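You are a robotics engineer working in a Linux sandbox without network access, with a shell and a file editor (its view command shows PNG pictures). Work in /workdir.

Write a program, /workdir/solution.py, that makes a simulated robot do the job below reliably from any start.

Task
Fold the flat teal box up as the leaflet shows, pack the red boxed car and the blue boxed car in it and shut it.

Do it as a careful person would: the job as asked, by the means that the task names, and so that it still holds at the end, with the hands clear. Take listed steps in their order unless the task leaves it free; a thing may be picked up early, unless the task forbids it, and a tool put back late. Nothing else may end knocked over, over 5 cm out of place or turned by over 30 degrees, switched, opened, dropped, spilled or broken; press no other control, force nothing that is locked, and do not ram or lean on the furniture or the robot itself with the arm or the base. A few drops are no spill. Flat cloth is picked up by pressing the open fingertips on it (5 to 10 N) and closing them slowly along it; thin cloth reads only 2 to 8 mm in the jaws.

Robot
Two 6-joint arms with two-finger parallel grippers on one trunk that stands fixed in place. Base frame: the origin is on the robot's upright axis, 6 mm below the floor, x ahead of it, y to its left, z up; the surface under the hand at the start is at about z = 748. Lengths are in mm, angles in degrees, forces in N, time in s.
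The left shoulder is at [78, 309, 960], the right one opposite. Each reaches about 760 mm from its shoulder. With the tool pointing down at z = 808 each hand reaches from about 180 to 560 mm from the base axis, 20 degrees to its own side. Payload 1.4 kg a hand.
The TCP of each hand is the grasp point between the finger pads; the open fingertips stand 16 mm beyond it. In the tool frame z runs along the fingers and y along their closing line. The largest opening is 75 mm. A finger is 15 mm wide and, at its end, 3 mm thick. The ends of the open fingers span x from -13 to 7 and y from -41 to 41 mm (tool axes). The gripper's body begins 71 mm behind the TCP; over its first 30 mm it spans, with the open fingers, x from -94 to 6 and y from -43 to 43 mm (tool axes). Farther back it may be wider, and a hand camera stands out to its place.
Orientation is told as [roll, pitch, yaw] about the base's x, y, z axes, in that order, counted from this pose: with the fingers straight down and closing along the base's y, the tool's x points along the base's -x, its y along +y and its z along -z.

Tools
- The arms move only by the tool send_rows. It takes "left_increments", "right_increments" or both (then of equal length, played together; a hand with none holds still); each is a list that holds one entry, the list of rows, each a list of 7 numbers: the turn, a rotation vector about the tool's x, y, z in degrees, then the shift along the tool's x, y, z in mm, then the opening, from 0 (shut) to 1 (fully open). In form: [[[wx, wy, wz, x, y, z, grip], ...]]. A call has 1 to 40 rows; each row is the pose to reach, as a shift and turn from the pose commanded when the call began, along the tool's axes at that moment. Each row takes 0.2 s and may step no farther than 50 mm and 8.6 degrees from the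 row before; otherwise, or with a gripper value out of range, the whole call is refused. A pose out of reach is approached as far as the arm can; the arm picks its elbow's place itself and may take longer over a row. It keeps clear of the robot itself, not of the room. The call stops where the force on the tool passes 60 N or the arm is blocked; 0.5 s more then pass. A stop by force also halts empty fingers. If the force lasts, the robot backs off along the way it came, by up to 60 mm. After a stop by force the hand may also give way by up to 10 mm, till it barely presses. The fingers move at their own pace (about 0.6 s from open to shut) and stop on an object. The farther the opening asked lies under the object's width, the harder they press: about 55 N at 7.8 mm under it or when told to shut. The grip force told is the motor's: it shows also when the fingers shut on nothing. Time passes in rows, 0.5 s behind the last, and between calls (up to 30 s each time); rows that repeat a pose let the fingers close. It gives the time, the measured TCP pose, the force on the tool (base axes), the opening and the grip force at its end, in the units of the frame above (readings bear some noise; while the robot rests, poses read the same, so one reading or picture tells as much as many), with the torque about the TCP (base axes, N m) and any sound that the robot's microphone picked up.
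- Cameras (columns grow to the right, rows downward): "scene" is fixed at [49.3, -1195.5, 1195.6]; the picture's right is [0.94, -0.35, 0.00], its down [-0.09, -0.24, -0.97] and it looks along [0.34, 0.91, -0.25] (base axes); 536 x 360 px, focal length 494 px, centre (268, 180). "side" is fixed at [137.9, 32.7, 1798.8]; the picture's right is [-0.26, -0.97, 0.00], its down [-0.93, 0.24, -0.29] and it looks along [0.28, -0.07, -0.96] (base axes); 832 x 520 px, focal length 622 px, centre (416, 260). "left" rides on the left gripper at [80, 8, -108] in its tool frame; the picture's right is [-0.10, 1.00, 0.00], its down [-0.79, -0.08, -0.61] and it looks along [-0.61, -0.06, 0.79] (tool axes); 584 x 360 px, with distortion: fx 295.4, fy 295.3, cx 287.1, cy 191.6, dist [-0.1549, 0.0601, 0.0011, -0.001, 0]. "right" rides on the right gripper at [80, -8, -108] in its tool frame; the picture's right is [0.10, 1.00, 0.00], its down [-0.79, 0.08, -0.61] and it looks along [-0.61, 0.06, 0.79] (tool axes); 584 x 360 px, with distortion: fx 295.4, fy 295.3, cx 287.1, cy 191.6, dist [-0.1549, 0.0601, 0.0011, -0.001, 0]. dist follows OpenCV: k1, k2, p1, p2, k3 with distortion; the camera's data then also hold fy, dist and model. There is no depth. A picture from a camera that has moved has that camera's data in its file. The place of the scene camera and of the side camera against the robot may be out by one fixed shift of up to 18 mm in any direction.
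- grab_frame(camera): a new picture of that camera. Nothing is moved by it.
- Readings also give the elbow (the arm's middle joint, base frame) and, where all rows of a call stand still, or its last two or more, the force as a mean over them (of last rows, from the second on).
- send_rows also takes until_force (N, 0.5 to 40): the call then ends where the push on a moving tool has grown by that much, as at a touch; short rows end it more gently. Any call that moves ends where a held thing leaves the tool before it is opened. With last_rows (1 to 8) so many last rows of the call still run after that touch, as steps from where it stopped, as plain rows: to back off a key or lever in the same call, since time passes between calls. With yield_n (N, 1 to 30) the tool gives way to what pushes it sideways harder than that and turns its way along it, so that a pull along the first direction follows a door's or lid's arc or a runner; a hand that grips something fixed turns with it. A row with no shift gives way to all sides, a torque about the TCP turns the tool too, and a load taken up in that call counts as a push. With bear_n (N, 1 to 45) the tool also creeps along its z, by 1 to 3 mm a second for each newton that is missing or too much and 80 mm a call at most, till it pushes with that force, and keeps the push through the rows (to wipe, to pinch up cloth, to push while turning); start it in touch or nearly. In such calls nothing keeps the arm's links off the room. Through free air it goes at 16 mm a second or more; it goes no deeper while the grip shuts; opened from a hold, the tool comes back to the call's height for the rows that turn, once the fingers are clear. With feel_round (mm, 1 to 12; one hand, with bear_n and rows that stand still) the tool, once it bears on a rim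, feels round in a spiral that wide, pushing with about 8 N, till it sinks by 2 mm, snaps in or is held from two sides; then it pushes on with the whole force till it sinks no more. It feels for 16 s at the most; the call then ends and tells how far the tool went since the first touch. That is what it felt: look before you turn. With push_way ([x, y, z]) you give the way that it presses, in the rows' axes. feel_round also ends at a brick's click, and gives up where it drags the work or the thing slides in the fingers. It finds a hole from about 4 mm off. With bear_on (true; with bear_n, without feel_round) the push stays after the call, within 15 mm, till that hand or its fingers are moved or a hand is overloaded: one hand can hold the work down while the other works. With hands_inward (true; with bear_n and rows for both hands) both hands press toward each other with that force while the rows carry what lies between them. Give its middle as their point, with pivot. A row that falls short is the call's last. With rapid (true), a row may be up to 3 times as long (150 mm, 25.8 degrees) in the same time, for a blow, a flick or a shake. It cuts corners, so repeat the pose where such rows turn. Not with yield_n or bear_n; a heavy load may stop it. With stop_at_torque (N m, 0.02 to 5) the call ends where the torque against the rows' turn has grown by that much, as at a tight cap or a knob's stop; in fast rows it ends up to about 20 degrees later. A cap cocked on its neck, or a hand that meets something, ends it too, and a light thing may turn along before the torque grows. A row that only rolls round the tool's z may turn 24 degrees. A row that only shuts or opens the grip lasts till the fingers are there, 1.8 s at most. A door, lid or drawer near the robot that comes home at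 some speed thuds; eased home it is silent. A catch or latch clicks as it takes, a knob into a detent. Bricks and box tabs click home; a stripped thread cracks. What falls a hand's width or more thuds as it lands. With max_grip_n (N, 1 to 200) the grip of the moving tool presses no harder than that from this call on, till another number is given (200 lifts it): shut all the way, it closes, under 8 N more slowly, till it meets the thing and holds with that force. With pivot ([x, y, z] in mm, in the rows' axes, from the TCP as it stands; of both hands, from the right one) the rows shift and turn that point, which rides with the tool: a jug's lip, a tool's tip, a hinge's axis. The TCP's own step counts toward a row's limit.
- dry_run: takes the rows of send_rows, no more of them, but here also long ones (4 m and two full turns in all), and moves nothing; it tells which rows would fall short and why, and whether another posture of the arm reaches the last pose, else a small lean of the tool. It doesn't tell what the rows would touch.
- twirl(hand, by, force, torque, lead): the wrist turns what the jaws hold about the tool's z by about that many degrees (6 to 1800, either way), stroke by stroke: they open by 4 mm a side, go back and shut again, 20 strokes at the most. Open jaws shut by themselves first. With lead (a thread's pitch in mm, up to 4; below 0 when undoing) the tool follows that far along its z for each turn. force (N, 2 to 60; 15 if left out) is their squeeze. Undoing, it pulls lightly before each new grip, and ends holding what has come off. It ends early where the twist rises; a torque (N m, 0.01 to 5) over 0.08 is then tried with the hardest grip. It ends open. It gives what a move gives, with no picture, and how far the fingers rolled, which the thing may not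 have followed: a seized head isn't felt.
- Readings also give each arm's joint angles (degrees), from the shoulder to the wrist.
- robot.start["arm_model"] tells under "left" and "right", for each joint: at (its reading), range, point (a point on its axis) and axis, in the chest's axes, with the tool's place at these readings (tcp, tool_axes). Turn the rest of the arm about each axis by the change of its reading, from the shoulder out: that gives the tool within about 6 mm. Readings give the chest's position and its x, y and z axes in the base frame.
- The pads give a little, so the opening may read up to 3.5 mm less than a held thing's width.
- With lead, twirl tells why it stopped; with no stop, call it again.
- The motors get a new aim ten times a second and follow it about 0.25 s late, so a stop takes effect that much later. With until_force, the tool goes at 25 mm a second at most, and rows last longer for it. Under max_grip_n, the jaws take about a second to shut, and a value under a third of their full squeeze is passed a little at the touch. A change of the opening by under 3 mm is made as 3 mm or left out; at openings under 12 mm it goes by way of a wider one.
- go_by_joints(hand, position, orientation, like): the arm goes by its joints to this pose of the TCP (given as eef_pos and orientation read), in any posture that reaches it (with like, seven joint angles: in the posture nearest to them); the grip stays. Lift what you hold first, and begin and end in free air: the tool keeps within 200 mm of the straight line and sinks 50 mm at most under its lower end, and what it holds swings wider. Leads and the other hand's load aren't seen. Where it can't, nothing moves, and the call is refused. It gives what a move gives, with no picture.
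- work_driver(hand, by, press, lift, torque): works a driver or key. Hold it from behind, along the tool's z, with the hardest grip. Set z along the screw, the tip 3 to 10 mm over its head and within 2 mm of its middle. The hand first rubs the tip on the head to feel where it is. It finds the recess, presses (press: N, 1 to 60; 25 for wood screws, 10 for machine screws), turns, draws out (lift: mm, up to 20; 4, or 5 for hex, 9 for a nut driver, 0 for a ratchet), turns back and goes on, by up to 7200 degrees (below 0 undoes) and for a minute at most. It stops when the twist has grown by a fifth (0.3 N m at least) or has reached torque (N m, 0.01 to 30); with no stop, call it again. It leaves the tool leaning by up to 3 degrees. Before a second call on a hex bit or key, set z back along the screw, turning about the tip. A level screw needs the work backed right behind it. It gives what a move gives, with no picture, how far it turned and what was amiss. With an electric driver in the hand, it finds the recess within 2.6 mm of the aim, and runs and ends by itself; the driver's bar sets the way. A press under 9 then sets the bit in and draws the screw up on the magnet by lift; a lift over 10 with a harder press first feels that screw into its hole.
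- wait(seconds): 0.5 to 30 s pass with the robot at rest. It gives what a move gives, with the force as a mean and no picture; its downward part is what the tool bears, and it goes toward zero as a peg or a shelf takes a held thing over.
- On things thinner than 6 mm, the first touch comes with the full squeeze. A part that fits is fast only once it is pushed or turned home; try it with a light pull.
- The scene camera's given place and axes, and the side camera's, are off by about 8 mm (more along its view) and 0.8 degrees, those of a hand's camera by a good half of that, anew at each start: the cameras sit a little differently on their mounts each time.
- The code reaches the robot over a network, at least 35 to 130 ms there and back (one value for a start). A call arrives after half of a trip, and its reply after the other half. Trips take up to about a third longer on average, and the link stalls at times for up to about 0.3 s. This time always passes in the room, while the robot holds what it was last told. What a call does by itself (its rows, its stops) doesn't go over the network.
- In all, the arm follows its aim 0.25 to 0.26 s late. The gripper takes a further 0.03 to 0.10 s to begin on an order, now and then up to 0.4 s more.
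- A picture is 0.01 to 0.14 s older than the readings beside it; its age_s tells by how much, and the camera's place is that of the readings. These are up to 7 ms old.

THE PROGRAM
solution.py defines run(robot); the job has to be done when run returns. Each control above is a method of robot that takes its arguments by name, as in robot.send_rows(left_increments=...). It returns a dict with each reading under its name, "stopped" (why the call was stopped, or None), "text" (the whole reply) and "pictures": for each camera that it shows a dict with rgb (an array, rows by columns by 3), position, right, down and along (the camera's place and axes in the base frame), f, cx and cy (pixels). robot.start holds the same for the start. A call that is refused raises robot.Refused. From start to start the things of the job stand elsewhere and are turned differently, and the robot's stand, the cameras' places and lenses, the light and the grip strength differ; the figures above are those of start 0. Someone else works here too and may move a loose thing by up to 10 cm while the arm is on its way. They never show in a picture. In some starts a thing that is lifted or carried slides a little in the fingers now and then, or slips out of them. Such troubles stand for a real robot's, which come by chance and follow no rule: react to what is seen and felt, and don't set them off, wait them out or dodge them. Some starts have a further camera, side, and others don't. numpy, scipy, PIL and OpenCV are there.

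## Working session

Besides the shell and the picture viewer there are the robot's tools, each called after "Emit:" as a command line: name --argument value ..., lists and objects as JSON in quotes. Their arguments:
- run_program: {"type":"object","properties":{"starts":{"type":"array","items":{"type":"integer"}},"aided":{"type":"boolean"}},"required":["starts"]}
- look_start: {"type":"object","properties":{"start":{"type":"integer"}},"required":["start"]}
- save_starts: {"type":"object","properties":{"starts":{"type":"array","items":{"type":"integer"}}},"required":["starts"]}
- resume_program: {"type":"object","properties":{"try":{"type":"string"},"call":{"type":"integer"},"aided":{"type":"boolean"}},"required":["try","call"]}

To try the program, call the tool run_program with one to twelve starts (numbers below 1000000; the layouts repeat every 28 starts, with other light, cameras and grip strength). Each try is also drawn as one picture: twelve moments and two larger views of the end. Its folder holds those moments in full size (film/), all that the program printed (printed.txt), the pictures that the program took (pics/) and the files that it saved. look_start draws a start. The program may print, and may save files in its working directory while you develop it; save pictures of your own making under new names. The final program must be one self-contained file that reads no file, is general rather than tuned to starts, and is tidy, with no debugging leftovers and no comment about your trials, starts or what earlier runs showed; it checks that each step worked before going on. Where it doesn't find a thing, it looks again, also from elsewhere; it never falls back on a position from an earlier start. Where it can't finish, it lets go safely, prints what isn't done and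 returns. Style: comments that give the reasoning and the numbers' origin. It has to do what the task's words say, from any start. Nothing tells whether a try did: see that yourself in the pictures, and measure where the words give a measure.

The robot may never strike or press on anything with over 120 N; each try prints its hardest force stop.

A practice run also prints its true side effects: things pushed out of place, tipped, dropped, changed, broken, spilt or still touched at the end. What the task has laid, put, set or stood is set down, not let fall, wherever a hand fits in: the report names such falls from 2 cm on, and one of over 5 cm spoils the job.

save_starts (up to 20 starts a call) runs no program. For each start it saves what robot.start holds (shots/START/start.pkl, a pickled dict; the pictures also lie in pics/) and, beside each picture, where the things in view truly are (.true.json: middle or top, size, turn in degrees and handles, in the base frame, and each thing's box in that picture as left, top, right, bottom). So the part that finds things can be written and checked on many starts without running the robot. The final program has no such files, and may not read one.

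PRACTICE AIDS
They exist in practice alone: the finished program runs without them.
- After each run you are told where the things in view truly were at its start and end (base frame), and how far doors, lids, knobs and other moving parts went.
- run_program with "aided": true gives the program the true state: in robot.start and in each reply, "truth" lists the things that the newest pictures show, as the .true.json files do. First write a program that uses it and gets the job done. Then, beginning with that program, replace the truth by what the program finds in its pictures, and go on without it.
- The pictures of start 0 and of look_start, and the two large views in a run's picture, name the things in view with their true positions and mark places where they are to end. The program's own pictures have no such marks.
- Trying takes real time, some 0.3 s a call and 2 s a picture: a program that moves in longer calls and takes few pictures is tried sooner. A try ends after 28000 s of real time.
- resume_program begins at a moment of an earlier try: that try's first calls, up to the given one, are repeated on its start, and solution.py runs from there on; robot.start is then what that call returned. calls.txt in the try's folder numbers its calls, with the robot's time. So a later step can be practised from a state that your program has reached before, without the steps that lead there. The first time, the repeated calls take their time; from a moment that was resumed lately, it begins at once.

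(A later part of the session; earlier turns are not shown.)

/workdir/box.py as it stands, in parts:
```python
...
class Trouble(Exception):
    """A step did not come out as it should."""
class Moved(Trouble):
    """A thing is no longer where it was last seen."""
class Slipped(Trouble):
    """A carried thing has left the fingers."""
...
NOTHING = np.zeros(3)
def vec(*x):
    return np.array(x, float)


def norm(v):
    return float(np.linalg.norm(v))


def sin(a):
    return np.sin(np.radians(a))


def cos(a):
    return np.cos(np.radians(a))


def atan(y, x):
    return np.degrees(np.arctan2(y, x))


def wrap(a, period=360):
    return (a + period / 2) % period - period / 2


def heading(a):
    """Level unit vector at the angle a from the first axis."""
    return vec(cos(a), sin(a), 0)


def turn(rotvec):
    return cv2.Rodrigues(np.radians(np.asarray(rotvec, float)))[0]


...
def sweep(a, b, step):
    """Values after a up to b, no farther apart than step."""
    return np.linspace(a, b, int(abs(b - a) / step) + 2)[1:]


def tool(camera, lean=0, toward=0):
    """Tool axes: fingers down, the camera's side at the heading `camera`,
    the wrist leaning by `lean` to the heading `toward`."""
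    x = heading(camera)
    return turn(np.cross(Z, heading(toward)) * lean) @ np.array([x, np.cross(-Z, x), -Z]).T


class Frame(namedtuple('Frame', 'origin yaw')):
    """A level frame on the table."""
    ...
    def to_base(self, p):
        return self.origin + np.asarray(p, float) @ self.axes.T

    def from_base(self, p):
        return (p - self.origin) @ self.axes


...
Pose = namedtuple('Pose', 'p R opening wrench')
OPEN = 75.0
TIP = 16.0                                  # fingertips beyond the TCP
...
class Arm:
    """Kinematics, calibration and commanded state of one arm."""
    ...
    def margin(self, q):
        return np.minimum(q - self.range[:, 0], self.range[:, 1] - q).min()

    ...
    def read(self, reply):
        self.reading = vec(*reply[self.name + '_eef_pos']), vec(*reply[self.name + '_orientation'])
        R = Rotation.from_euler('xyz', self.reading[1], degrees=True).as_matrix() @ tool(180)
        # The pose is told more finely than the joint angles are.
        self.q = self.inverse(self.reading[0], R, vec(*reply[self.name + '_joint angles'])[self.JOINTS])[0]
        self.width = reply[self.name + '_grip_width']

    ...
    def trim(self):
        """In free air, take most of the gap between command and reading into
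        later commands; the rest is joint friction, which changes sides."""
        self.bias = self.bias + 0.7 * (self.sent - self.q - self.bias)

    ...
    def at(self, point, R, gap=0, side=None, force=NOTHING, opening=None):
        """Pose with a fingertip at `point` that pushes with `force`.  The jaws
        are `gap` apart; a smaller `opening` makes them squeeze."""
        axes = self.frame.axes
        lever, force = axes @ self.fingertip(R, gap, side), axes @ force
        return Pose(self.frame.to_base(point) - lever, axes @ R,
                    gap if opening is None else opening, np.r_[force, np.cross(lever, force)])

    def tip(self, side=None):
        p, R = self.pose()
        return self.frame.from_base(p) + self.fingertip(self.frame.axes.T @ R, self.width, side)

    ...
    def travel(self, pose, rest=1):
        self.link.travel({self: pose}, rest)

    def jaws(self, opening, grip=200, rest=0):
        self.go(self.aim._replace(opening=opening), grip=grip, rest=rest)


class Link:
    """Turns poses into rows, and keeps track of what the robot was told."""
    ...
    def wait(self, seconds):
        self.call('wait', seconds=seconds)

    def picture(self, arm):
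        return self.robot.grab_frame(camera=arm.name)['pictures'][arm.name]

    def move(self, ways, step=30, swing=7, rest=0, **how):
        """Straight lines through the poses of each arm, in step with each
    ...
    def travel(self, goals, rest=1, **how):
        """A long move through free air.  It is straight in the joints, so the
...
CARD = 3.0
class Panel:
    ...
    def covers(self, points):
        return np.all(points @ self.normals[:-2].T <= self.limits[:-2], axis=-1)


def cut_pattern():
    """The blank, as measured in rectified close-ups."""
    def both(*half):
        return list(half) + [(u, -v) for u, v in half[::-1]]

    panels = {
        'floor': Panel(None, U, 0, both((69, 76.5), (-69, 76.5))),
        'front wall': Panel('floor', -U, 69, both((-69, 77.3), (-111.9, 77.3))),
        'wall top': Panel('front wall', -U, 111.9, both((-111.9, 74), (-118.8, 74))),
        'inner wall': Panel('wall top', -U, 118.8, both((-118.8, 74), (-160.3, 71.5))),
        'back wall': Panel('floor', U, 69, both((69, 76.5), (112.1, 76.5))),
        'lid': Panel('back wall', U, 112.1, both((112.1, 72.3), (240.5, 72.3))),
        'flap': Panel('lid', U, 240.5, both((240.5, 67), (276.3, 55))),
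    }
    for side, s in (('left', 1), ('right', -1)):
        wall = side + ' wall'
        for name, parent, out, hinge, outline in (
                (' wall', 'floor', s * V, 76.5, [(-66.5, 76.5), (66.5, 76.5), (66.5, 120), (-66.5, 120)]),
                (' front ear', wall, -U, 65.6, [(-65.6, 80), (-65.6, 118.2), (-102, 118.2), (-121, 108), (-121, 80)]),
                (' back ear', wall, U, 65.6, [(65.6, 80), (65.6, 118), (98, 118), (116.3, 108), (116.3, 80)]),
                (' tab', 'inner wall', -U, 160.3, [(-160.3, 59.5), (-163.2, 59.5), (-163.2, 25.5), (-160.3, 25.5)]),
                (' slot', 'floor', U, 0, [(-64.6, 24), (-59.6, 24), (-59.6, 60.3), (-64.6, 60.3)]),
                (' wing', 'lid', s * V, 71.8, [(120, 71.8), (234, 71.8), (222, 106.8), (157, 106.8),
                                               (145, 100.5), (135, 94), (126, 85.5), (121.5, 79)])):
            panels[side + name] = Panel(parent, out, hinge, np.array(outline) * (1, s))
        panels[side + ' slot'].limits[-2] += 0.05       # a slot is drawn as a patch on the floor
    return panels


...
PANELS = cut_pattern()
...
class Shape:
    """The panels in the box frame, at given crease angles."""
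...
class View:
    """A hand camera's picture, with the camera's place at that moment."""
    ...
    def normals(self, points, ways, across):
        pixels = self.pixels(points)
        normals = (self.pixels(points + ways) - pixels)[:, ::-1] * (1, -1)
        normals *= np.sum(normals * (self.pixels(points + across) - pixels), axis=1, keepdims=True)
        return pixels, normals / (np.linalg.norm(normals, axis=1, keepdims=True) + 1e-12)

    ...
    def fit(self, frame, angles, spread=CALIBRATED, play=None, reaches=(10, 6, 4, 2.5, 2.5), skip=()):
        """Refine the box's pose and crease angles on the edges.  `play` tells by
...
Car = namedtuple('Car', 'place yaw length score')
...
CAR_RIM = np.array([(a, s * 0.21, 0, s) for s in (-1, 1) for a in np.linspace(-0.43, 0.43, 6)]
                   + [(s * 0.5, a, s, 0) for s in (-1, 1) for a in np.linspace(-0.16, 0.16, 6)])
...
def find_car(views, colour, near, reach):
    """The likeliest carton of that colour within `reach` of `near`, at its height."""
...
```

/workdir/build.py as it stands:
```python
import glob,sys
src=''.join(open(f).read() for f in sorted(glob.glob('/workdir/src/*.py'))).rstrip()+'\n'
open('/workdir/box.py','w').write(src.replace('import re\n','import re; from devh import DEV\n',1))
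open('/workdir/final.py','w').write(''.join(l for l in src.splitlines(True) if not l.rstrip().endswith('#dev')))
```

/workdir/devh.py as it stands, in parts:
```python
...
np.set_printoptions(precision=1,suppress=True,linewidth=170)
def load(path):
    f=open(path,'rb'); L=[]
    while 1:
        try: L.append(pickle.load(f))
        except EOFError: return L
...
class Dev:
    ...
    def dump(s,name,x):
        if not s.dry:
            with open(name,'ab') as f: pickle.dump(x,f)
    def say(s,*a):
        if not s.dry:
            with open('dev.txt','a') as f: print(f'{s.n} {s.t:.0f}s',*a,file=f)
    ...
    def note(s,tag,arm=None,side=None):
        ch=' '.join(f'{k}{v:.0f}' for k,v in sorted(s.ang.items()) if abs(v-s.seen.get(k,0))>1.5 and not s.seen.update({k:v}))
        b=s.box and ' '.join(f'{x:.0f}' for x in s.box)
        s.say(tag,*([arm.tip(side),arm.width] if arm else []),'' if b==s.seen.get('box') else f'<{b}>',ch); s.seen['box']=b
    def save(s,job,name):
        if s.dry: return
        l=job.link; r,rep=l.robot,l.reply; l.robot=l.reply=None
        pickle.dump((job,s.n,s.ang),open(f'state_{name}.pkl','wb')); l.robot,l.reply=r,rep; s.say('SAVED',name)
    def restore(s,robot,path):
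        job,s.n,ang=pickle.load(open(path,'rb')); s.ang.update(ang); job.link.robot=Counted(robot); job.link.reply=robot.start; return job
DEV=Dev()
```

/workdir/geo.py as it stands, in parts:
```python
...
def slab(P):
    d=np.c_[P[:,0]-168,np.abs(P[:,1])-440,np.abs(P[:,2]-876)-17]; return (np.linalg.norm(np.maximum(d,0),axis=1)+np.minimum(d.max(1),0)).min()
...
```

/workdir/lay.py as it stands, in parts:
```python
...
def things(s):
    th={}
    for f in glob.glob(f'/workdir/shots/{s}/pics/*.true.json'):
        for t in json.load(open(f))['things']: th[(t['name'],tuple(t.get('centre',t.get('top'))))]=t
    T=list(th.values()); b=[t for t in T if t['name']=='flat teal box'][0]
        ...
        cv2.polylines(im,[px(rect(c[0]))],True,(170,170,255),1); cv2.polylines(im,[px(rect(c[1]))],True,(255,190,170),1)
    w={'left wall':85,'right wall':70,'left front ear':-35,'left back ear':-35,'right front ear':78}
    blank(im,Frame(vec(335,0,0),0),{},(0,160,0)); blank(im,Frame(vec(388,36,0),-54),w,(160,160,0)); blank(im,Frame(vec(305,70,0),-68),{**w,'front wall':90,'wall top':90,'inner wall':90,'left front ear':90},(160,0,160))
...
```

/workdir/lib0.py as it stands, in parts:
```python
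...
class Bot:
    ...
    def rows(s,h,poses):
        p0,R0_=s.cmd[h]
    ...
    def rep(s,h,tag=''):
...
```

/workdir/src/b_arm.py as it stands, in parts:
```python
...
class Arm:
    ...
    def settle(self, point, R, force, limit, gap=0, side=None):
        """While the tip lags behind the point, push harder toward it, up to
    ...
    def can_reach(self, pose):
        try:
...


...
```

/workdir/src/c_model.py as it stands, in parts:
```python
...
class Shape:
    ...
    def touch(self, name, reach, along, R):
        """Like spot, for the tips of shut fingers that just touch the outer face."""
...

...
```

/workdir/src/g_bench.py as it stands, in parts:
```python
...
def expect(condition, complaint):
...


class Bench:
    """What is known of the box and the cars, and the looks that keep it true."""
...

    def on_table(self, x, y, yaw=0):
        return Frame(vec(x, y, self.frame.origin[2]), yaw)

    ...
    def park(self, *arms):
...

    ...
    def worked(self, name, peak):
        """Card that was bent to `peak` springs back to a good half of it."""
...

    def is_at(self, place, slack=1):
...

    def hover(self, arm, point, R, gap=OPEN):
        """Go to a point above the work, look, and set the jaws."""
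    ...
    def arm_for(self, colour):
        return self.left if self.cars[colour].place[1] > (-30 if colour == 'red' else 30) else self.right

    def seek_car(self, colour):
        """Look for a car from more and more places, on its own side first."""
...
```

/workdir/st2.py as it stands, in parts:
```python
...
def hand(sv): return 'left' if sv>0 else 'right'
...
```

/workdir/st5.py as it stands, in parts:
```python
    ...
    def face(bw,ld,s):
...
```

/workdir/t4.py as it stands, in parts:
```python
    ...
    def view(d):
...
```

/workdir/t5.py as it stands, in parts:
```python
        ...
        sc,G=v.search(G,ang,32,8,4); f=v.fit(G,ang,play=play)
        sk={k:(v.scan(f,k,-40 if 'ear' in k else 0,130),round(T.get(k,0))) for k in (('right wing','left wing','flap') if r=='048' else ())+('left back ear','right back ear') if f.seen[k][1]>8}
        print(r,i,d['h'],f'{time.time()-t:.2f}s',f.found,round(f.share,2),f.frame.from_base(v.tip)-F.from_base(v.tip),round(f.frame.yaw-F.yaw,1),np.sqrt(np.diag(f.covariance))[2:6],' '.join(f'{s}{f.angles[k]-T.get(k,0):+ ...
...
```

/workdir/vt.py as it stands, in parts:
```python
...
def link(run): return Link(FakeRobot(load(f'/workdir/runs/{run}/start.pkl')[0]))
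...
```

```bash
cd /workdir && cat > src/h_move.py <<'E'
# ------------------------------------------------ moving the box and the cars

# Places of the box (x, y, yaw) where both arms reach the creases of a stage.
FOR_SIDES, FOR_FRONT, FOR_BACK = (338, 0, 0), (386, 36, -54), (308, 72, -68)
# Where the cars wait (x, y, the camera's heading), clear of the box in all three.
WAITING = {'red': (492, 215, 180), 'blue': (250, -252, 270)}
CAR_GRIP = 9                                # N: holds a carton without denting it
FRONT_HOLD = vec(-65.5, 25, 20), tool(270, 15, 90)


def wall_hold(angle):
    """Fingertips low on the right wall, which stands at `angle`."""
    point = Shape({'right wall': angle}).spot('right wall', 14, 35, CARD / 2)[0]
    return point, turn(U * (90 - angle)) @ turn(V * 10) @ tool(180)


def tipped(hold, edge, angle):
    """The hold when the tray is tipped about its floor's edge at u = `edge`."""
    R = turn(V * np.copysign(angle, edge))
    return U * edge + R @ (hold[0] - U * edge), R @ hold[1]


def on_car(place, height, camera, pitch=0, cant=0, opening=0):
    """Pose with the fingertips at `height` on both sides of a car.  The pads
    widen away from the camera, so their middle lies 6 mm from the tips."""
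    R = tool(camera, np.hypot(pitch, cant), camera + atan(cant, pitch))
    return Pose(place + Z * height + heading(camera) * 6 - TIP * R[:, 2], R, opening, np.zeros(6))


class Mover(Bench):
    def between(self, start, place, t):
        """The box's frame part of the way to a place."""
        goal = np.r_[place[:2], start.origin[2]]
        return Frame(start.origin + t * (goal - start.origin), start.yaw + t * wrap(place[2] - start.yaw))

    def drag(self, place):
        """Slide the box with open fingertips, which grip it better than the table does."""
        self.place, press = None, 6
        for _ in range(7):
            if self.is_at(place):
                self.place = place
                return
            # On a flat blank any spot will do; between raised walls only the middle.
            room = 12 if self.angles['right wall'] else 70
            spot = self.frame.from_base(self.on_table(390, 0).origin).clip(-room, room) + Z * CARD
            swing = np.clip(wrap(place[2] - self.frame.yaw), -40, 40)
            shift = place[:2] - self.frame.origin[:2]
            goal = (*self.frame.origin[:2] + shift * 110 / max(110, norm(shift)), self.frame.yaw + swing)
            arm = self.left if self.frame.to_base(spot)[1] + self.on_table(*goal).to_base(spot)[1] > 0 else self.right
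            camera = 130 * arm.sign - swing / 2 - self.frame.yaw
            R = tool(camera, 10, camera)
            self.park(self.other(arm))
            self.hover(arm, spot + Z * 85, R)
            arm.go(arm.at(spot + Z * 8, R, OPEN), step=15)
            arm.go(arm.at(spot, R, OPEN), arm.at(spot, R, OPEN, force=-Z * press), step=5)
            start, poses = arm.frame, []
            way = self.between(start, goal, 1).to_base(spot) - start.to_base(spot)
            for t in sweep(0, 1, 0.2):
                arm.frame = self.between(start, goal, t)
                friction = 0.4 * press * way @ arm.frame.axes / max(norm(way), 10)
                poses.append(arm.at(spot, R, OPEN, force=friction - Z * press))
            arm.go(*poses, step=8, swing=3, rest=1)
            self.frame = self.on_table(*goal)
            arm.go(arm.at(spot, R, OPEN), arm.at(spot + Z * 100, R, OPEN), rest=1)
            self.look(arm)
            DEV.note(f'dragged {np.round(goal)}')  #dev
        raise Trouble('the box does not slide into place')

    def pinch(self, arm, hold, thickness):
        """Take hold of a standing wall."""
        point, R = hold
        self.hover(arm, point - R[:, 2] * 70, R, 32)
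        arm.go(arm.at(point, R, 32), step=12)
        expect(arm.tip()[2] < point[2] + 9, 'the fingers did not get down over the wall')
        arm.jaws(0, grip=48, rest=3)
        DEV.note('pinched', arm)  #dev
        expect(abs(arm.width - thickness) < 1 + thickness / 4, 'the wall is not between the fingers')

    def carry(self, arm, hold, place):
        """Slide the box by the wall that is held."""
        start, poses = arm.frame, []
        for t in sweep(0, 1, 0.2):
            arm.frame = self.between(start, place, t)
            poses.append(arm.at(*hold))
        self.place, self.frame = place, self.on_table(*place)
        arm.go(*poses, step=8, swing=3, rest=2, loaded=True)
        DEV.note('carried', arm)  #dev

    def unpinch(self, arm, hold):
        point, R = hold
        arm.go(arm.at(point, R))
        arm.jaws(24)
        arm.go(arm.at(point - R[:, 2] * 65, R, 24), step=20)

    def grasp(self, arm, place, yaw):
        """The most upright grasp of a car within reach: camera, pitch, cant."""
        home = atan(*(arm.points[0] - place)[1::-1]) % 360
        for lean in range(0, 41, 8):
            for camera in sorted((yaw % 360, (yaw + 180) % 360), key=lambda c: abs(c - home)):
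                grasp = camera, lean * cos(home - camera), np.clip(lean * sin(home - camera), -14, 14)
                if all(arm.can_reach(on_car(place, height, *grasp)) for height in (5, 70)):
                    return grasp
        raise Trouble('a car is out of reach')

    def pick_car(self, arm, colour):
        """Grip a car and raise it just off the table."""
        for _ in range(4):
            car = self.cars[colour]
            grasp = self.grasp(arm, car.place, car.yaw)
            arm.travel(on_car(car.place, 70, *grasp, OPEN), rest=2)
            arm.trim()
            views = [View(arm, self.link.picture(arm))]
            seen = self.cars[colour] = find_car(views, colour, car.place, 110)
            DEV.car(self, views, colour)  #dev
            if seen.score < 0.4:
                raise Moved(f'the {colour} car is not where it was')
            if norm(seen.place - car.place) < 15 and abs(wrap(seen.yaw - car.yaw, 180)) < 12:
                break
        grasp = (grasp[0] + wrap(seen.yaw - grasp[0], 180),) + grasp[1:]
        arm.go(on_car(seen.place, 55, *grasp, 66), on_car(seen.place, 8, *grasp, 66), step=12, rest=1)
        expect(norm(arm.pose()[0] - arm.aim.p) < 10, f'the fingers did not get down beside the {colour} car')
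        arm.jaws(0, grip=CAR_GRIP, rest=2)
        DEV.note(f'gripped {colour} {np.round(grasp)}', arm)  #dev
        expect(20 < arm.width < 46, f'the {colour} car is not between the fingers')
        arm.go(on_car(seen.place, 19, *grasp[:2]), step=6, loaded=True)
        return grasp[:2]

    def carry_car(self, arm, colour, stops, pitch=0):
        """Carry it by way of (place, height of its underside, camera) stops."""
        try:
            arm.go(*(on_car(place, 8 + height, camera, pitch) for place, height, camera in stops),
                   step=14, swing=6, rest=1, loaded=True)
        finally:
            self.cars[colour] = self.cars[colour]._replace(
                place=self.on_table(*arm.pose()[0][:2]).origin, score=0)
        if arm.width < 20:
            raise Slipped(f'the {colour} car has left the fingers')

    def set_car_down(self, arm, colour, place, camera, pitch=0):
        # Aiming low makes up for the arm's friction, so the car stands before it is let go.
        arm.go(on_car(place, 4, camera, pitch), step=7, rest=2, loaded=True)
        DEV.note(f'set {colour} {arm.pose()[0] - arm.aim.p}', arm)  #dev
        expect(arm.pose()[0][2] < arm.aim.p[2] + 13, f'the {colour} car does not get down')
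        opening = arm.width + 12
        arm.go(on_car(place, 7, camera, pitch), on_car(place, 7, camera, pitch, 0, opening))
        arm.go(on_car(place, 75, camera, pitch, 0, opening), step=15, grip=200)
        self.cars[colour] = self.cars[colour]._replace(place=place, yaw=camera, score=1)

    def put_aside(self, colour):
        """Move a car to its waiting place, unless the blank still lies there."""
        x, y, camera = WAITING[colour]
        goal = self.on_table(x, y, camera)
        outline = self.frame.from_base(goal.to_base(np.c_[CAR_RIM[:, :2] * (105, 170), 0 * CAR_RIM[:, 0]]))
        if any(panel.covers(outline).any() for panel in PANELS.values()):
            return
        if self.cars[colour].score < 0.4:
            self.seek_car(colour)
        if norm(self.cars[colour].place - goal.origin) < 10 and abs(wrap(self.cars[colour].yaw - camera, 180)) < 20:
            return
        arm = self.arm_for(colour)
        first, pitch = self.pick_car(arm, colour)
        start = self.cars[colour].place
        # It is turned half way, toward the middle of the table, where nothing else stands.
        middle = (start + goal.origin) / 2 - V * arm.sign * min(30, 0.1 * norm(start - goal.origin))
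        self.carry_car(arm, colour, [(middle, 11, (first + camera) / 2), (goal.origin, 11, camera)], pitch)
        self.set_car_down(arm, colour, goal.origin, camera, pitch)
        self.park(arm)

    def pack(self, colour):
        """Set a car in its half of the tray.  It goes low as far as it can."""
        arm = self.arm_for(colour)
        if self.cars[colour].score < 0.4:
            self.seek_car(colour)
        first, pitch = self.pick_car(arm, colour)
        goal = self.frame.to_base((2, 30 * arm.sign, CARD))
        if arm is self.left:
            beside, camera = self.frame.to_base((0, 125, 0)), (self.frame.yaw + 180) % 360
            before = camera
        else:                               # between the lid and the robot's body
            beside, camera, before = self.frame.to_base((112, -125, 0)), self.frame.yaw % 360, 264
        self.carry_car(arm, colour, [((self.cars[colour].place + beside) / 2, 11, (first + before) / 2),
                                     (beside, 11, before), (beside, 55, before),
                                     ((beside + goal) / 2, 54, before), (goal, 52, camera), (goal, 15, camera)], pitch)
        self.set_car_down(arm, colour, goal, camera, pitch)


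E
cat > src/i_fold.py <<'E'
# ------------------------------------------------------------------ folding

# Strokes that fold an ear.  At each angle of the ear: the camera's heading, the
# lean and its heading, and the fingertips' place along and up the ear.
EAR_STROKES = {
    'right front ear': ((0, 270, 20, 270, 36, 23), (145, 270, 20, 270, 36, 23)),
    'left front ear': ((0, 265, 18, 135, 45, 15), (45, 262, 22, 135, 45, 15),
                       (110, 226, 8, 135, 45, 22), (140, 213, 8, 135, 45, 22)),
    'right back ear': ((0, 175, 22, -25, 38, 20), (168, 200, 22, 15, 38, 20)),
    'left back ear': ((0, 200, 22, -5, 38, 20), (168, 185, 22, -25, 38, 20)),
}
ROLL = ('front wall', 'wall top', 'inner wall')
ROLL_LINE = 25                              # v of the hand that rolls the front


def rolling_tool(pitch):
    """Jaws across the front wall, the wrist leaning by `pitch` away from the tray."""
    return turn(V * -pitch) @ tool(270, np.interp(pitch, (20, 36), (15, 8)), 90)


def on_inner_wall(angles, reach=32):
    return Shape(dict(zip(ROLL, angles))).spot('inner wall', reach, ROLL_LINE, -1.2)


class Folder(Mover):
    def hold_down(self, arm, u, v):
        """Press the floor to the table with shut fingers."""
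        R, spot = tool(180, 22, 90 * arm.sign), vec(u, v, CARD)
        self.hover(arm, spot + Z * 72, R, 0)
        arm.go(arm.at(spot + Z * 7, R), step=15)
        arm.go(arm.at(spot, R), arm.at(spot, R, force=-Z * 18), step=5)

    def lift_off(self, arm):
        eased = arm.aim._replace(wrench=np.zeros(6))
        arm.go(eased, eased._replace(p=eased.p + Z * 80), step=20)

    def crease(self, arm, name, along, camera, peak, enough, tilt=38):
        """Fold up a panel beside one that lies on the table, with one hand."""
        panel, R = PANELS[name], tool(camera)
        hinge = panel.out * panel.hinge + abs(panel.axis) * along + Z * CARD
        for _ in range(5):
            self.hover(arm, hinge + Z * 68, R)
            if self.angles[name] > enough:
                return
            self.straddle(arm, name, hinge, R, peak, np.interp(self.angles[name], (25, 45), (tilt, 26)))
        raise Trouble(f'the {name} does not stay up')

    def straddle(self, arm, name, hinge, R, peak, tilt):
        """One finger stands on the card inside the crease; the other bites the
        panel's edge and lifts it as the hand tilts.  Once the panel is steep
        enough, shutting the jaws bends it over."""
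        panel, start = PANELS[name], self.angles[name]
        inside = min(panel.length + 7, 69 - panel.length * cos(start))
        level, press = -2.7, 28             # at this tilt the outer finger is down on the table

        def rise(a):
            """The panel's angle to the line between the fingertips."""
            return np.degrees(np.arcsin(min(0.97, sin(start) + inside / panel.length * sin(a - level))))

        def span(a):
            return inside * cos(a) + panel.length * cos(rise(a)) + CARD / 2 * sin(rise(a))

        def pose(a, gap, force=0, bite=0, height=0):
            return arm.at(hinge - panel.out * inside + Z * height, turn(panel.axis * a) @ R, gap,
                          -panel.out, -Z * force, max(gap - bite, 0))

        wide, near = min(OPEN, span(level) + 12), span(level)
        arm.go(pose(level - 1, wide, height=13), step=15, rest=1)
        arm.trim()
        arm.go(pose(level - 1, wide), pose(level - 1, wide, 4), pose(level - 1, near - 2, 4),
               pose(level - 1, near - 2, 5), pose(level, near, press, 2), pose(level, near, press, 12),
               step=6, grip=13)
        DEV.note('shut', arm, -panel.out)  #dev
        self.worked(name, tilt + rise(tilt))
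        arm.go(*(pose(a, span(a) - 2, press, 10) for a in sweep(level, tilt, 3.2)), rest=1)
        DEV.note(f'top {rise(tilt) + tilt:.0f} {span(tilt):.0f}', arm, -panel.out)  #dev
        if rise(tilt) > 60:
            # The outer finger pushes on the panel's edge at first, later with its tip on the face.
            gap = min(inside * cos(tilt) + panel.length * cos(peak - tilt) + CARD / 2 if peak < tilt + 90 else OPEN,
                      (inside * sin(peak) + CARD / 2) / sin(peak - tilt))
            self.worked(name, peak)
            arm.go(*(pose(tilt, g, press, 4) for g in sweep(arm.width, gap, 4)), rest=2, grip=18)
            DEV.note(f'over {gap:.0f}', arm, -panel.out)  #dev
        wide = np.clip(arm.width + 18, 58, OPEN)
        arm.go(*(pose(tilt, arm.width + t * (wide - arm.width), press * (1 - t)) for t in sweep(0, 1, 0.13)),
               pose(tilt - 12, wide, height=22), pose(tilt - 20, wide, height=50), step=15, grip=200)
        DEV.note('open', arm, -panel.out)  #dev

    def overbend_left_wall(self):
        """No hand is free for the left wall while the front is rolled, so it
        has to stand upright by itself: press it nearly flat."""
        arm, peak = self.left, 160

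        def push(angle, share=1, down=0):
            point, normal = Shape({'left wall': angle}).spot('left wall', 34, 0, -1.5)
            # Past 133 degrees the ears scrape on their neighbours.
            force = normal * np.interp(angle, (65, 133, 140, 150, 160), (0, 4.5, 9, 15, 16)) * share - Z * down
            return point, tool(180, np.interp(angle, (30, 120, 170), (45, 28, 15)), 90), 0, None, force

        for _ in range(3):
            first = min(45, self.angles['left wall'] - 20)
            point, R = push(first)[:2]
            self.hover(arm, point + Z * 65, R, 0)
            if self.angles['left wall'] > 80:
                return
            self.hold_down(self.right, 0, -25)
            arm.go(*(arm.at(*push(angle)) for angle in np.r_[first, sweep(first, peak, 5.1)]), step=12, rest=1)
            for down in range(2, 13, 2):
                DEV.note('peak', arm)  #dev
                if arm.tip()[2] < 17.5:
                    break
                arm.go(arm.at(*push(peak, 1, down)), rest=1)
            self.worked('left wall', peak)
            for name in ('left front ear', 'left back ear'):
                self.angles[name], self.unsure[name] = -35, (-60, 5)
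            point, R = push(60)[:2]
            arm.go(*(arm.at(*push(angle, 0.5)) for angle in range(peak, 59, -8)), arm.at(point + Z * 65, R), step=12)
            self.lift_off(self.right)
            DEV.note('free')  #dev
        raise Trouble('the left wall does not stay upright')

    def fold_ear(self, arm, name, enough, helper=None):
        """Push an ear round with the side of the shut fingers."""
        side, stroke = name.split()[0], np.array(EAR_STROKES[name])
        wall, sign, peak = side + ' wall', 1 if side == 'left' else -1, stroke[-1, 0]

        def push(angle, share=1, clear=0):
            camera, lean, toward, reach, height = (np.interp(angle, stroke[:, 0], row) for row in stroke.T[1:])
            R = tool(camera, lean, toward)
            point, normal = Shape({wall: self.angles[wall], name: angle}).touch(
                name, reach, sign * (PANELS[wall].hinge + height), R)
            return point - normal * clear, R, 0, None, normal * share * (0.7 + max(angle, 0) / 140)

        for _ in range(4):
            point, R = push(min(self.angles[name], 70), 0, 9)[:2]
            self.hover(arm, point + Z * 55, R, 0)
            if self.angles[name] > enough:
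                return
            if helper:
                self.hold_down(helper, 25, 15)
            first = self.angles[name]
            point, R = push(first, 0, 9)[:2]
            arm.go(arm.at(point + Z * 45, R), arm.at(point, R), step=12)
            self.worked(name, peak)
            arm.go(*(arm.at(*push(angle)) for angle in sweep(first, peak, 8)), rest=2)
            DEV.note(f'ear {push(peak)[0]}', arm)  #dev
            free = self.angles[name] - 18
            point, R = push(free)[:2]
            arm.go(*(arm.at(*push(angle, 0)) for angle in sweep(peak, free, 10)), arm.at(point + Z * 55, R), step=15)
            if helper:
                self.lift_off(helper)
                self.park(helper)
            DEV.note('free')  #dev
            peak = min(peak + 6, 174)
        raise Trouble(f'the {name} does not stay folded')

    def raise_front_wall(self):
        """Tip the tray, get a finger under the front and lift it.  The right
        hand keeps its wall leaning out until the front wall has the ears."""
        left, right = self.arms
        self.hover(left, vec(-178, ROLL_LINE, 65), rolling_tool(25), 0)
        right.go(right.at(*wall_hold(80)), right.at(*tipped(wall_hold(80), 69, 15)), step=6, swing=3, rest=1)
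        DEV.note('tipped', right)  #dev
        left.go(*(left.at((u, ROLL_LINE, z), rolling_tool(pitch))
                  for u, z, pitch in ((-170, 35, 30), (-162, 17, 36), (-139, 16, 36))), step=10, rest=1)
        DEV.note('under', left)  #dev
        right.go(right.at(*wall_hold(80), force=-Z * 2), step=4, swing=2, rest=1)
        DEV.note('down', right)  #dev
        self.worked('front wall', 70)
        poses = []
        for angle, pitch in ((25, 36), (45, 34), (70, 28)):
            point, normal = on_inner_wall((angle, 3, 2), 25)
            poses.append(left.at(point, rolling_tool(pitch), force=normal * 2))
        left.go(*poses, step=6, rest=1)
        right.go(right.at(*wall_hold(94), force=-Z * 5), swing=3, rest=1)
        DEV.note('upright', left)  #dev
        DEV.peek(self, left)  #dev

    def roll_inner_wall(self):
        """Bend the top over, then take both walls between the fingers and
        draw the inner one down."""
        arm, poses = self.left, []
        for angles, pitch in (((90, 8, 6), 20), ((90, 25, 15), 18), ((90, 45, 20), 10), ((90, 72, 18), 0)):
            point, normal = Shape(dict(zip(ROLL, angles))).touch('inner wall', 32, ROLL_LINE, rolling_tool(pitch))
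            poses.append(arm.at(point, rolling_tool(pitch), force=normal * 3.5))
        arm.go(*poses, step=6, rest=1)
        DEV.note('over', arm)  #dev
        point, normal = on_inner_wall(angles)
        arm.go(*(arm.at(point, rolling_tool(-2), gap, U, normal * 4) for gap in range(0, 57, 8)), rest=1)
        arm.go(arm.at(point, rolling_tool(15), 56, U, normal * 4), swing=4, rest=1)
        DEV.note('opened', arm, U)  #dev
        for top, inner, pitch in ((82, 25, 15), (82, 42, 12), (82, 61, 8), (80, 78, 3), (72, 98, 0)):
            point, normal = on_inner_wall((90, top, inner))
            gap = (point[0] + 70.5) / cos(pitch) - 1        # the rear finger stays on the front wall
            arm.go(arm.at(point, rolling_tool(pitch), gap, U, normal * 4 + U * 2 - Z * 3), step=5, rest=1)
            DEV.note(f'{top} {inner}', arm, U)  #dev
        arm.go(arm.at((-65, ROLL_LINE, 15), rolling_tool(0), force=-Z * 5), rest=5, grip=20)
        DEV.note('shut', arm, U)  #dev
        arm.go(arm.at((-63, ROLL_LINE, 20), rolling_tool(0), force=-Z * 4), rest=5, grip=45)
        DEV.note('pinched', arm, U)  #dev
        expect(6 < arm.width < 11, 'the inner wall does not lie against the front wall')

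    def lock_tabs(self):
        """With the tabs over their slots, a press on the wall's top drives them in."""
        left, right = self.arms
        self.unpinch(right, wall_hold(92))
        R, spot = tool(180, 23, -25), vec(-61, -58, 46)
        right.go(right.at(spot + Z * 30, R), rest=2)
        right.go(right.at(spot, R), right.at(spot, R, force=-Z * 8), step=6, rest=1)
        height = right.tip()[2]
        DEV.note('on', right)  #dev
        for force in (18, 26, 32, 38):
            right.go(right.at(spot, R, force=-Z * force), rest=1)
            DEV.note(force, right)  #dev
            if right.tip()[2] < height - 2.5 - force / 12:
                break
        left.jaws(22, rest=1)
        right.go(right.at(spot + Z * 2, R), right.at(spot + Z * 40, R))
        DEV.note('locked', right)  #dev
        self.angles.update(dict.fromkeys(ROLL + ('left wall', 'right wall', 'left front ear', 'right front ear'), 90))
        self.unsure.pop('front wall', None)


E
cat > src/j_lid.py <<'E'
# ------------------------------------------------------------------ the lid

def on_lid(back, lid, reach):
    return Shape({'back wall': back, 'lid': lid}).spot('lid', reach, 0, -2.2)


def on_flap(lid, flap):
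    return Shape({'back wall': 90, 'lid': lid, 'flap': flap}).spot('flap', 19, 0, -2.2)[0]


FLAP_TOOL = tool(270, 22, 130)
CREASE_MOMENT = 120                         # N mm that bend a long crease


class Job(Folder):
    def push_lid(self, back, lid, reach, lean, share=1.0, gap=0, extra=NOTHING):
        point, normal = on_lid(back, lid, reach)
        return self.right.at(point, tool(270, lean, 0), gap, -U if gap else None,
                             normal * share * CREASE_MOMENT / reach + extra)

    def raise_back_wall(self):
        """Tip the tray, get a finger under the lid and push it up.  The back
        wall sinks again to about 35 degrees, which leaves the tray open."""
        left, right = self.arms
        self.hover(right, vec(262, 0, 75), tool(270, 20, 0), 0)
        left.go(left.at(*tipped(FRONT_HOLD, -70.5, 14)), swing=3, rest=1)
        DEV.note('tipped', left)  #dev
        right.go(right.at((255, 0, 25), tool(270, 36, 0)), right.at((215, 0, 15), tool(270, 42, 0)), step=10, rest=1)
        left.go(left.at(*FRONT_HOLD, force=-Z * 6), swing=3, rest=1)
        DEV.note('down', right)  #dev
        self.worked('back wall', 76)
        right.go(*(self.push_lid(back, 8, reach, lean, 0.8)
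                   for back, reach, lean in ((25, 105, 42), (45, 95, 42), (70, 85, 32), (92, 75, 20))), step=10, rest=2)
        DEV.note('up', right)  #dev
        right.go(*(self.push_lid(back, 0, reach, lean, 0)
                   for back, reach, lean in ((80, 85, 28), (60, 105, 38), (36, 125, 38), (34, 155, 22))),
                 right.at((270, -20, 160), tool(270, 15, 0)), step=15)
        DEV.note('rest')  #dev

    def lower_lid(self):
        left, right = self.arms
        self.hover(left, vec(-100, 0, 80), FLAP_TOOL, 0)
        self.hover(right, vec(280, -30, 170), tool(270, 15, 0), 72)
        back = self.angles['back wall']
        left.go(left.at((-85, 0, 25), FLAP_TOOL), left.at((-73, 0, 25), FLAP_TOOL), step=10)
        right.go(self.push_lid(back - 7, 0, 150, 30, 0, 72), self.push_lid(back - 6, 0, 115, 40, 0, 72), step=15)
        self.worked('back wall', 90)
        self.worked('lid', 68)
        right.go(self.push_lid(65, 0, 112, 34, 1, 72), self.push_lid(91, 8, 105, 25, 1, 72), step=8, rest=1)
        DEV.note('up', right, -U)  #dev
        for down in (3, 4.5, 6, 7.5, 9):
            right.go(self.push_lid(91, 10, 52, 28, 1, 72, -Z * down), step=8, rest=1)
            reach = norm((right.tip(-U) - on_lid(90, 0, 0)[0])[::2])
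            DEV.note(f'slid {reach:.0f}', right, -U)  #dev
            if reach < 57:
                break
        right.go(*(self.push_lid(91, lid, reach, 33, 1, 72, -Z * 1.5) for lid in (20, 27, 34)), step=8, rest=1)
        DEV.note('34', right, -U)  #dev
        left.go(left.at((-105, 0, 40), FLAP_TOOL), left.at((-115, 0, 105), FLAP_TOOL), step=15)
        right.go(*(self.push_lid(91, lid, reach, 33, 1, 72, U * cos(lid) * 1.5) for lid in range(38, 69, 6)),
                 step=8, rest=1)
        point, normal = on_lid(90, 68, reach)
        DEV.note(f'arc {point}', right, -U)  #dev
        extra = right.settle(point, tool(270, 33, 0), normal * 2.2, 6, 72, -U) - normal * 2.2
        gap = (71.5 - point[0]) / cos(33) - 1
        right.go(self.push_lid(90, 68, reach, 33, 1, gap, extra), rest=2)
        DEV.note(f'backed {extra}', right, -U)  #dev
        DEV.peek(self, left)  #dev
        return reach, gap, extra

    def shut(self):
        left, right = self.arms
        reach, gap, extra = self.lower_lid()
        first, force = self.angles['flap'], 4
        left.go(left.at(on_flap(68, first - 25), FLAP_TOOL), step=15, rest=1)
        for lid, flap, share in ((68, first, 0), (68, first + 15, .8), (68, 108, 1), (68, 108, 1), (73, 106, 1), (79, 103, 1)):
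            push = force * share * vec(sin(lid), 0, -cos(lid)) - Z * (lid - 68) / 8
            self.link.move({left: [left.at(on_flap(lid, flap), FLAP_TOOL, force=push)],
                            right: [self.push_lid(90, lid, reach, 33, 1 - 0.45 * share, gap, extra - U * force * share * 0.6)]},
                           step=4, rest=2)
            DEV.note(f'{lid} {flap:.0f} {force:.1f} {on_flap(lid, flap)} rear {right.tip(U)}', left)  #dev
            if flap > 100:
                force = np.clip(force + 0.2 * (right.tip(U)[0] - 71.5 - left.tip()[0] + on_flap(lid, flap)[0]), 2, 10)
        self.link.move({left: [left.at(on_flap(79, 103) - U * 8, FLAP_TOOL)],
                        right: [self.push_lid(90, 81, reach, 33, 1.65, gap, extra)]}, step=4, rest=1)
        DEV.note('eased')  #dev
        left.go(left.at((-100, 0, 70), FLAP_TOOL))
        right.go(*(self.push_lid(90, 91, reach, 25, share, 70) for share in (1.8, 2.4)), step=4, rest=2)
        DEV.note('pressed', right, -U)  #dev
        right.go(self.push_lid(90, 91, reach, 25, 0, 70), self.push_lid(90, 40, reach, 25, 0, 70),
                 right.at((120, 0, 150), tool(270, 20, 0), OPEN), step=8)
        self.angles.update({'back wall': 88, 'lid': 93, 'flap': 86})
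        self.link.wait(5)
        self.hover(left, vec(-100, 0, 110), FLAP_TOOL)
        DEV.note('off')  #dev

    def lay_out(self):
        for colour in WAITING:
            self.put_aside(colour)
        self.drag(FOR_SIDES)
        self.park(*self.arms)
        for colour in WAITING:
            self.put_aside(colour)

    def fold_sides(self):
        left, right = self.arms
        self.crease(left, 'right wall', 0, 180, 135, 60)
        self.park(left)
        self.crease(right, 'left wall', 0, 180, 135, 55)
        right.travel(right.at((0, -100, 100), tool(180, 22, -90), OPEN), rest=0)
        self.overbend_left_wall()

    def fold_front(self):
        left, right = self.arms
        self.fold_ear(right, 'right front ear', 62, helper=left)
        self.hover(right, vec(40, -100, 90), wall_hold(75)[1])
        hold = wall_hold(self.angles['right wall'])
        self.pinch(right, hold, 2.2)
        self.carry(right, hold, FOR_FRONT)
        right.go(*(right.at(*wall_hold(angle), force=-Z * 8) for angle in np.linspace(self.angles['right wall'], 82, 3)),
                 swing=4, rest=2)
        self.angles['right wall'] = 82
        self.fold_ear(left, 'left front ear', 60)
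        self.raise_front_wall()
        self.roll_inner_wall()
        self.lock_tabs()
        right.go(right.at((130, -130, 130), tool(240, 10, 0), OPEN))
        left.go(left.at(FRONT_HOLD[0] - FRONT_HOLD[1][:, 2] * 65, FRONT_HOLD[1], 22), step=20)

    def fold_back(self):
        left, right = self.arms
        self.pinch(left, FRONT_HOLD, 8.8)
        self.carry(left, FRONT_HOLD, FOR_BACK)
        left.go(left.at(*FRONT_HOLD, force=-Z * 6), rest=1)
        self.fold_ear(right, 'right back ear', 84)
        self.fold_ear(right, 'left back ear', 84)
        self.crease(right, 'right wing', 190, 0, 174, 91, tilt=29)
        self.crease(right, 'left wing', 190, 0, 174, 91)
        self.crease(right, 'flap', 0, 270, 122, 54)
        self.raise_back_wall()
        self.unpinch(left, FRONT_HOLD)

    def pack_red(self):
        self.hover(self.left, vec(-60, 25, 95), tool(200, 10, 135))
        self.pack('red')
        self.park(self.left)

    def pack_blue(self):
        right = self.right
        self.park(right)
        self.pack('blue')
        right.go(right.at((30, -31, 170), tool(-20, 8, 0), OPEN), right.at((200, -31, 185), tool(270), OPEN))


STAGES = (('find the box and the cars', Job.survey), ('lay out the work', Job.lay_out),
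          ('fold the side walls', Job.fold_sides), ('fold and lock the front', Job.fold_front),
          ('fold the back and the lid', Job.fold_back), ('pack the red car', Job.pack_red),
          ('pack the blue car', Job.pack_blue), ('shut the box', Job.shut))
E
python - <<'E'
p='/workdir/src/g_bench.py'; s=open(p).read()
s=s.replace('''    def on_table(self''','''    def other(self, arm):
        return self.right if arm is self.left else self.left

    def on_table(self''')
s=s.replace('''        return self.left if self.cars[colour].place[1] > (-30 if colour == 'red' else 30) else self.right''','''        return self.left if colour == 'red' else self.right''')
open(p,'w').write(s)
p='/workdir/devh.py'; s=open(p).read()
s=s.replace('''    def save(s,job,name):''','''    off=None
    def rel(s,frame):
        "frame error against the truth, in the box's axes, less the calibration's own shift"
        from box import Frame,vec,wrap
        if not s.box or s.off is None: return ''
        t=Frame(s.off.to_base(vec(*s.box[:3])),s.box[3]+s.off.yaw); return np.r_[t.from_base(frame.origin),wrap(frame.yaw-t.yaw)]
    def anchor(s,job):
        from box import Frame,vec,turn,Z
        if not s.box: return
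        y=job.frame.yaw-s.box[3]; s.off=Frame(job.frame.origin-turn(Z*y)@vec(*s.box[:3]),y); s.say('anchor',job.frame.origin-s.box[:3],round(y,1))
        for c in job.cars: s.car(job,[],c)
    def keep(s,job,view,**k):
        a=view.arm; s.dump('looks.pkl',dict(n=s.n,h=a.name,c=view.lens,q=view.q,arms=[(b.q,b.width,b.errors) for b in job.arms],frame=tuple(job.frame),angles=dict(job.angles),unsure=dict(job.unsure),ang=dict(s.ang),box=s.box,cars=s.cars,**k))
    def look(s,job,view,fit,tag):
        s.keep(job,view,tag=tag,fit=(fit.angles,fit.axes,fit.origin))
        if tag=='survey': return
        d=np.sqrt(np.diag(fit.covariance))[6:]
        s.say(tag,view.arm.name[0],f'{fit.share:.2f}/{fit.found}',s.rel(fit.frame),*[f"{LONG[k]}{'?' if k in job.unsure else ''}{a:.0f}/{s.ang.get(LONG[k],0):.0f}~{e:.1f}" for (k,a),e in zip(fit.angles.items(),d) if k in LONG and (k in job.unsure or s.ang and abs(a-s.ang.get(LONG[k],0))>4)])
    def peek(s,job,arm):
        from box import View
        if not s.dry: s.keep(job,View(arm,job.link.picture(arm)),tag='peek')
    def car(s,job,views,colour):
        from box import wrap,vec
        c=job.cars[colour]; e=''
        if views: s.keep(job,views[-1],tag='car',colour=colour,car=tuple(c))
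        if s.cars and s.off is not None:
            t=min(s.cars,key=lambda t:np.linalg.norm(t['centre']-c.place)); e=np.r_[(c.place-s.off.to_base(t['centre']))[:2],wrap(c.yaw-t['yaw']-s.off.yaw,180)]
        s.say('car',colour,c.place,f'{c.yaw:.0f} score {c.score:.2f} err',e)
    def save(s,job,name):''')
s=s.replace("pickle.dump((job,s.n,s.ang)","pickle.dump((job,s.n,s.ang,s.off)").replace("job,s.n,ang=","job,s.n,ang,s.off=")
s=s.replace('''def load(path):''','''LONG={v:k for k,v in {'LS':'left wall','RS':'right wall','LFE':'left front ear','RFE':'right front ear','LBE':'left back ear','RBE':'right back ear','FW':'front wall','WT':'wall top','IW':'inner wall','BW':'back wall','LID':'lid','LW':'left wing','RW':'right wing','FL':'flap'}.items()}
def load(path):''')
open(p,'w').write(s)
E
cat > dry2.py <<'E'
"""offline run of the job on perfect arms: reach, shelf, table, hand-hand, hand-box and hand-room clearance"""
import sys,os,pickle,traceback; sys.path.insert(0,'/workdir'); os.makedirs('/tmp/dry',exist_ok=True); os.chdir('/tmp/dry')
import geo,lay,box
from box import *
from devh import *
from scipy.spatial import cKDTree
DEV.dry=True; rep={}; rows=[0,0,0]
def boxgap(job,P):
    sh=Shape(job.angles); Q=job.frame.from_base(P); best=(99,'')
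    for (n,p),R,t in zip(PANELS.items(),sh.R,sh.t):
        if 'slot' in n or 'tab' in n or (p.corners@R.T+t)[:,2].max()<8: continue
        best=min(best,((((Q-t)@R)@p.normals.T-p.limits).max(1).min(),n))
    return best
def thinggap(P):
    best=(99,'')
    for t in OTHERS:
        if 'size' not in t or 'centre' not in t: continue
        d=abs(Frame(vec(*t['centre']),t['yaw']).from_base(P))-vec(*t['size'])/2; best=min(best,((np.linalg.norm(np.maximum(d,0),axis=1)+np.minimum(d.max(1),0)).min(),t['name']))
    return best
def play(l,commands,rest=0,grip=None,loaded=False):
    st=[f for f in traceback.extract_stack() if f.filename.endswith('box.py')]; ln=' '.join(f'{f.name}:{f.lineno}' for f in st if f.name not in('go','move','travel','jaws')); trav=any(f.name=='travel' for f in st)
    N=len(next(iter(commands.values()))); rows[0]+=N+rest; rows[1]+=1
    for k in range(N):
        for a,c in commands.items(): a.sent=c[k][0]; a.q=TRUE.get(c[k][0].tobytes(),c[k][0]); a.width=max(c[k][1],HELD.get(a,0))
        if k%2 and k<N-1: continue
        C={a:geo.arm(a.name,a.q,a.width) for a in l.arms}; S={a:np.concatenate(geo.arm(a.name,a.sent,a.width)) for a in l.arms}; M={a:np.concatenate(C[a]) for a in C}
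        hh=min(cKDTree(M[l.arms[0]]).query(M[l.arms[1]])[0].min(),cKDTree(S[l.arms[0]]).query(S[l.arms[1]])[0].min()+5); z=JOB.frame.origin[2]
        for a in commands:
            d=min(geo.slab(X[a]+[0,0,dz]) for X in(M,S) for dz in((731-z,751-z) if ALL else (0,))); tb=C[a][1][:,2].min()-z; m=a.margin(a.sent)
            rm=(geo.room(M[a],z),'') if ALL and not any(w in ln for w in('lay_out','pack')) else thinggap(M[a]); bx=boxgap(JOB,M[a] if trav else C[a][1]) if 'carry:' not in ln else (99,'')
            V_={'joint':m-4,'shelf':d-10,'hands':hh-25,'table':tb-10,'room '+rm[1]:rm[0]-8,'box '+bx[1]:bx[0]-8}; bad=min(V_.values())
            if bad<rep.get((ln,a.name),(0,))[0]: rep[ln,a.name]=(bad,f'{ln} {a.name[0]} {k}/{N} tip{JOB.frame.from_base(a.pose()[0]+16*a.pose()[1][:,2]).round()} '+(f'q{a.sent.round()} ' if m<4 else '')+' '.join(f'{n}{v:.0f}' for n,v in V_.items() if v<0))
TRUE={}; HELD={}; jf=Arm.joints_for
def joints_for(s,pose,q=None): q,c=jf(s,pose,q); TRUE[c.tobytes()]=q; return q,c
Arm.joints_for=joints_for; Link.play=play; Arm.trim=lambda s:0; Link.wait=lambda s,t:0; Link.picture=lambda s,a:rows.__setitem__(2,rows[2]+1); box.expect=lambda c,m:0; box.View=lambda *a:0
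def look(s,arm,*a,**k): arm.frame=s.frame; s.unsure={}; rows[2]+=1
Bench.look=look; box.find_car=lambda views,colour,*a:JOB.cars[colour]._replace(score=1)
cc=Mover.carry_car
def carry_car(s,arm,*a): HELD[arm]=36; cc(s,arm,*a); HELD.clear()
Mover.carry_car=carry_car
class R: pass
def go(s,stages):
    global JOB,OTHERS
    R.start=pickle.load(open(f'/workdir/shots/{s}/start.pkl','rb')); JOB=j=Job(R); j.frame,cars,OTHERS=lay.things(s); rep.clear(); j.frame=Frame(j.frame.origin-Z*1.5,j.frame.yaw)
    j.cars={c:Car(j.on_table(*t['centre'][:2]).origin,t['yaw'],86,1) for c,t in zip(('red','blue'),cars)}; j.park(*j.arms)
    try:
        for name,f in stages: f(j)
    except Trouble as e: print(s,'TROUBLE',e,[f'{f.name}:{f.lineno}' for f in traceback.extract_tb(e.__traceback__)][1:4])
    for v in rep.values(): print(s,v[1])
if __name__=='__main__':
    ALL=len(sys.argv)<2
    if ALL: go(6,STAGES[1:]); print('rows,calls,pictures',rows,'time',rows[0]*.2+rows[1]*.6)
    else:
        for s in (range(28) if sys.argv[1]=='all' else map(int,sys.argv[1:])): go(s,STAGES[1:2])
E
python build.py && time python dry2.py; time python dry2.py all
```

```text
Traceback (most recent call last):
  File "/workdir/dry2.py", line 52, in <module>
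    if ALL: go(6,STAGES[1:]); print('rows,calls,pictures',rows,'time',rows[0]*.2+rows[1]*.6)
            ~~^^^^^^^^^^^^^^
  File "/workdir/dry2.py", line 47, in go
    for name,f in stages: f(j)
                          ~^^^
  File "/workdir/box.py", line 1499, in lay_out
    self.put_aside(colour)
    ~~~~~~~~~~~~~~^^^^^^^^
  File "/workdir/box.py", line 1152, in put_aside
    first, pitch = self.pick_car(arm, colour)
                   ~~~~~~~~~~~~~^^^^^^^^^^^^^
  File "/workdir/box.py", line 1105, in pick_car
    DEV.car(self, views, colour)  #dev
    ~~~~~~~^^^^^^^^^^^^^^^^^^^^^
  File "/workdir/devh.py", line 66, in car
    if views: s.keep(job,views[-1],tag='car',colour=colour,car=tuple(c))
              ~~~~~~^^^^^^^^^^^^^^^^^^^^^^^^^^^^^^^^^^^^^^^^^^^^^^^^^^^^
  File "/workdir/devh.py", line 54, in keep
    a=view.arm; s.dump('looks.pkl',dict(n=s.n,h=a.name,c=view.lens,q=view.q,arms=[(b.q,b.width,b.errors) for b in job.arms],frame=tuple(job.frame),angles=dict(job.angles),unsure=dict(job.unsure),ang=dict(s.ang),box=s.box,cars=s.cars,**k))
      ^^^^^^^^
AttributeError: 'int' object has no attribute 'arm'

real	0m0.967s
user	0m0.986s
sys	0m0.078s
Traceback (most recent call last):
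  File "/workdir/dry2.py", line 54, in <module>
    for s in (range(28) if sys.argv[1]=='all' else map(int,sys.argv[1:])): go(s,STAGES[1:2])
                                                                           ~~^^^^^^^^^^^^^^^
  File "/workdir/dry2.py", line 47, in go
    for name,f in stages: f(j)
                          ~^^^
  File "/workdir/box.py", line 1499, in lay_out
    self.put_aside(colour)
    ~~~~~~~~~~~~~~^^^^^^^^
  File "/workdir/box.py", line 1152, in put_aside
    first, pitch = self.pick_car(arm, colour)
                   ~~~~~~~~~~~~~^^^^^^^^^^^^^
  File "/workdir/box.py", line 1105, in pick_car
    DEV.car(self, views, colour)  #dev
    ~~~~~~~^^^^^^^^^^^^^^^^^^^^^
  File "/workdir/devh.py", line 66, in car
    if views: s.keep(job,views[-1],tag='car',colour=colour,car=tuple(c))
              ~~~~~~^^^^^^^^^^^^^^^^^^^^^^^^^^^^^^^^^^^^^^^^^^^^^^^^^^^^
  File "/workdir/devh.py", line 54, in keep
    a=view.arm; s.dump('looks.pkl',dict(n=s.n,h=a.name,c=view.lens,q=view.q,arms=[(b.q,b.width,b.errors) for b in job.arms],frame=tuple(job.frame),angles=dict(job.angles),unsure=dict(job.unsure),ang=dict(s.ang),box=s.box,cars=s.cars,**k))
      ^^^^^^^^
AttributeError: 'int' object has no attribute 'arm'

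real	0m0.812s
user	0m0.969s
sys	0m0.048s
```

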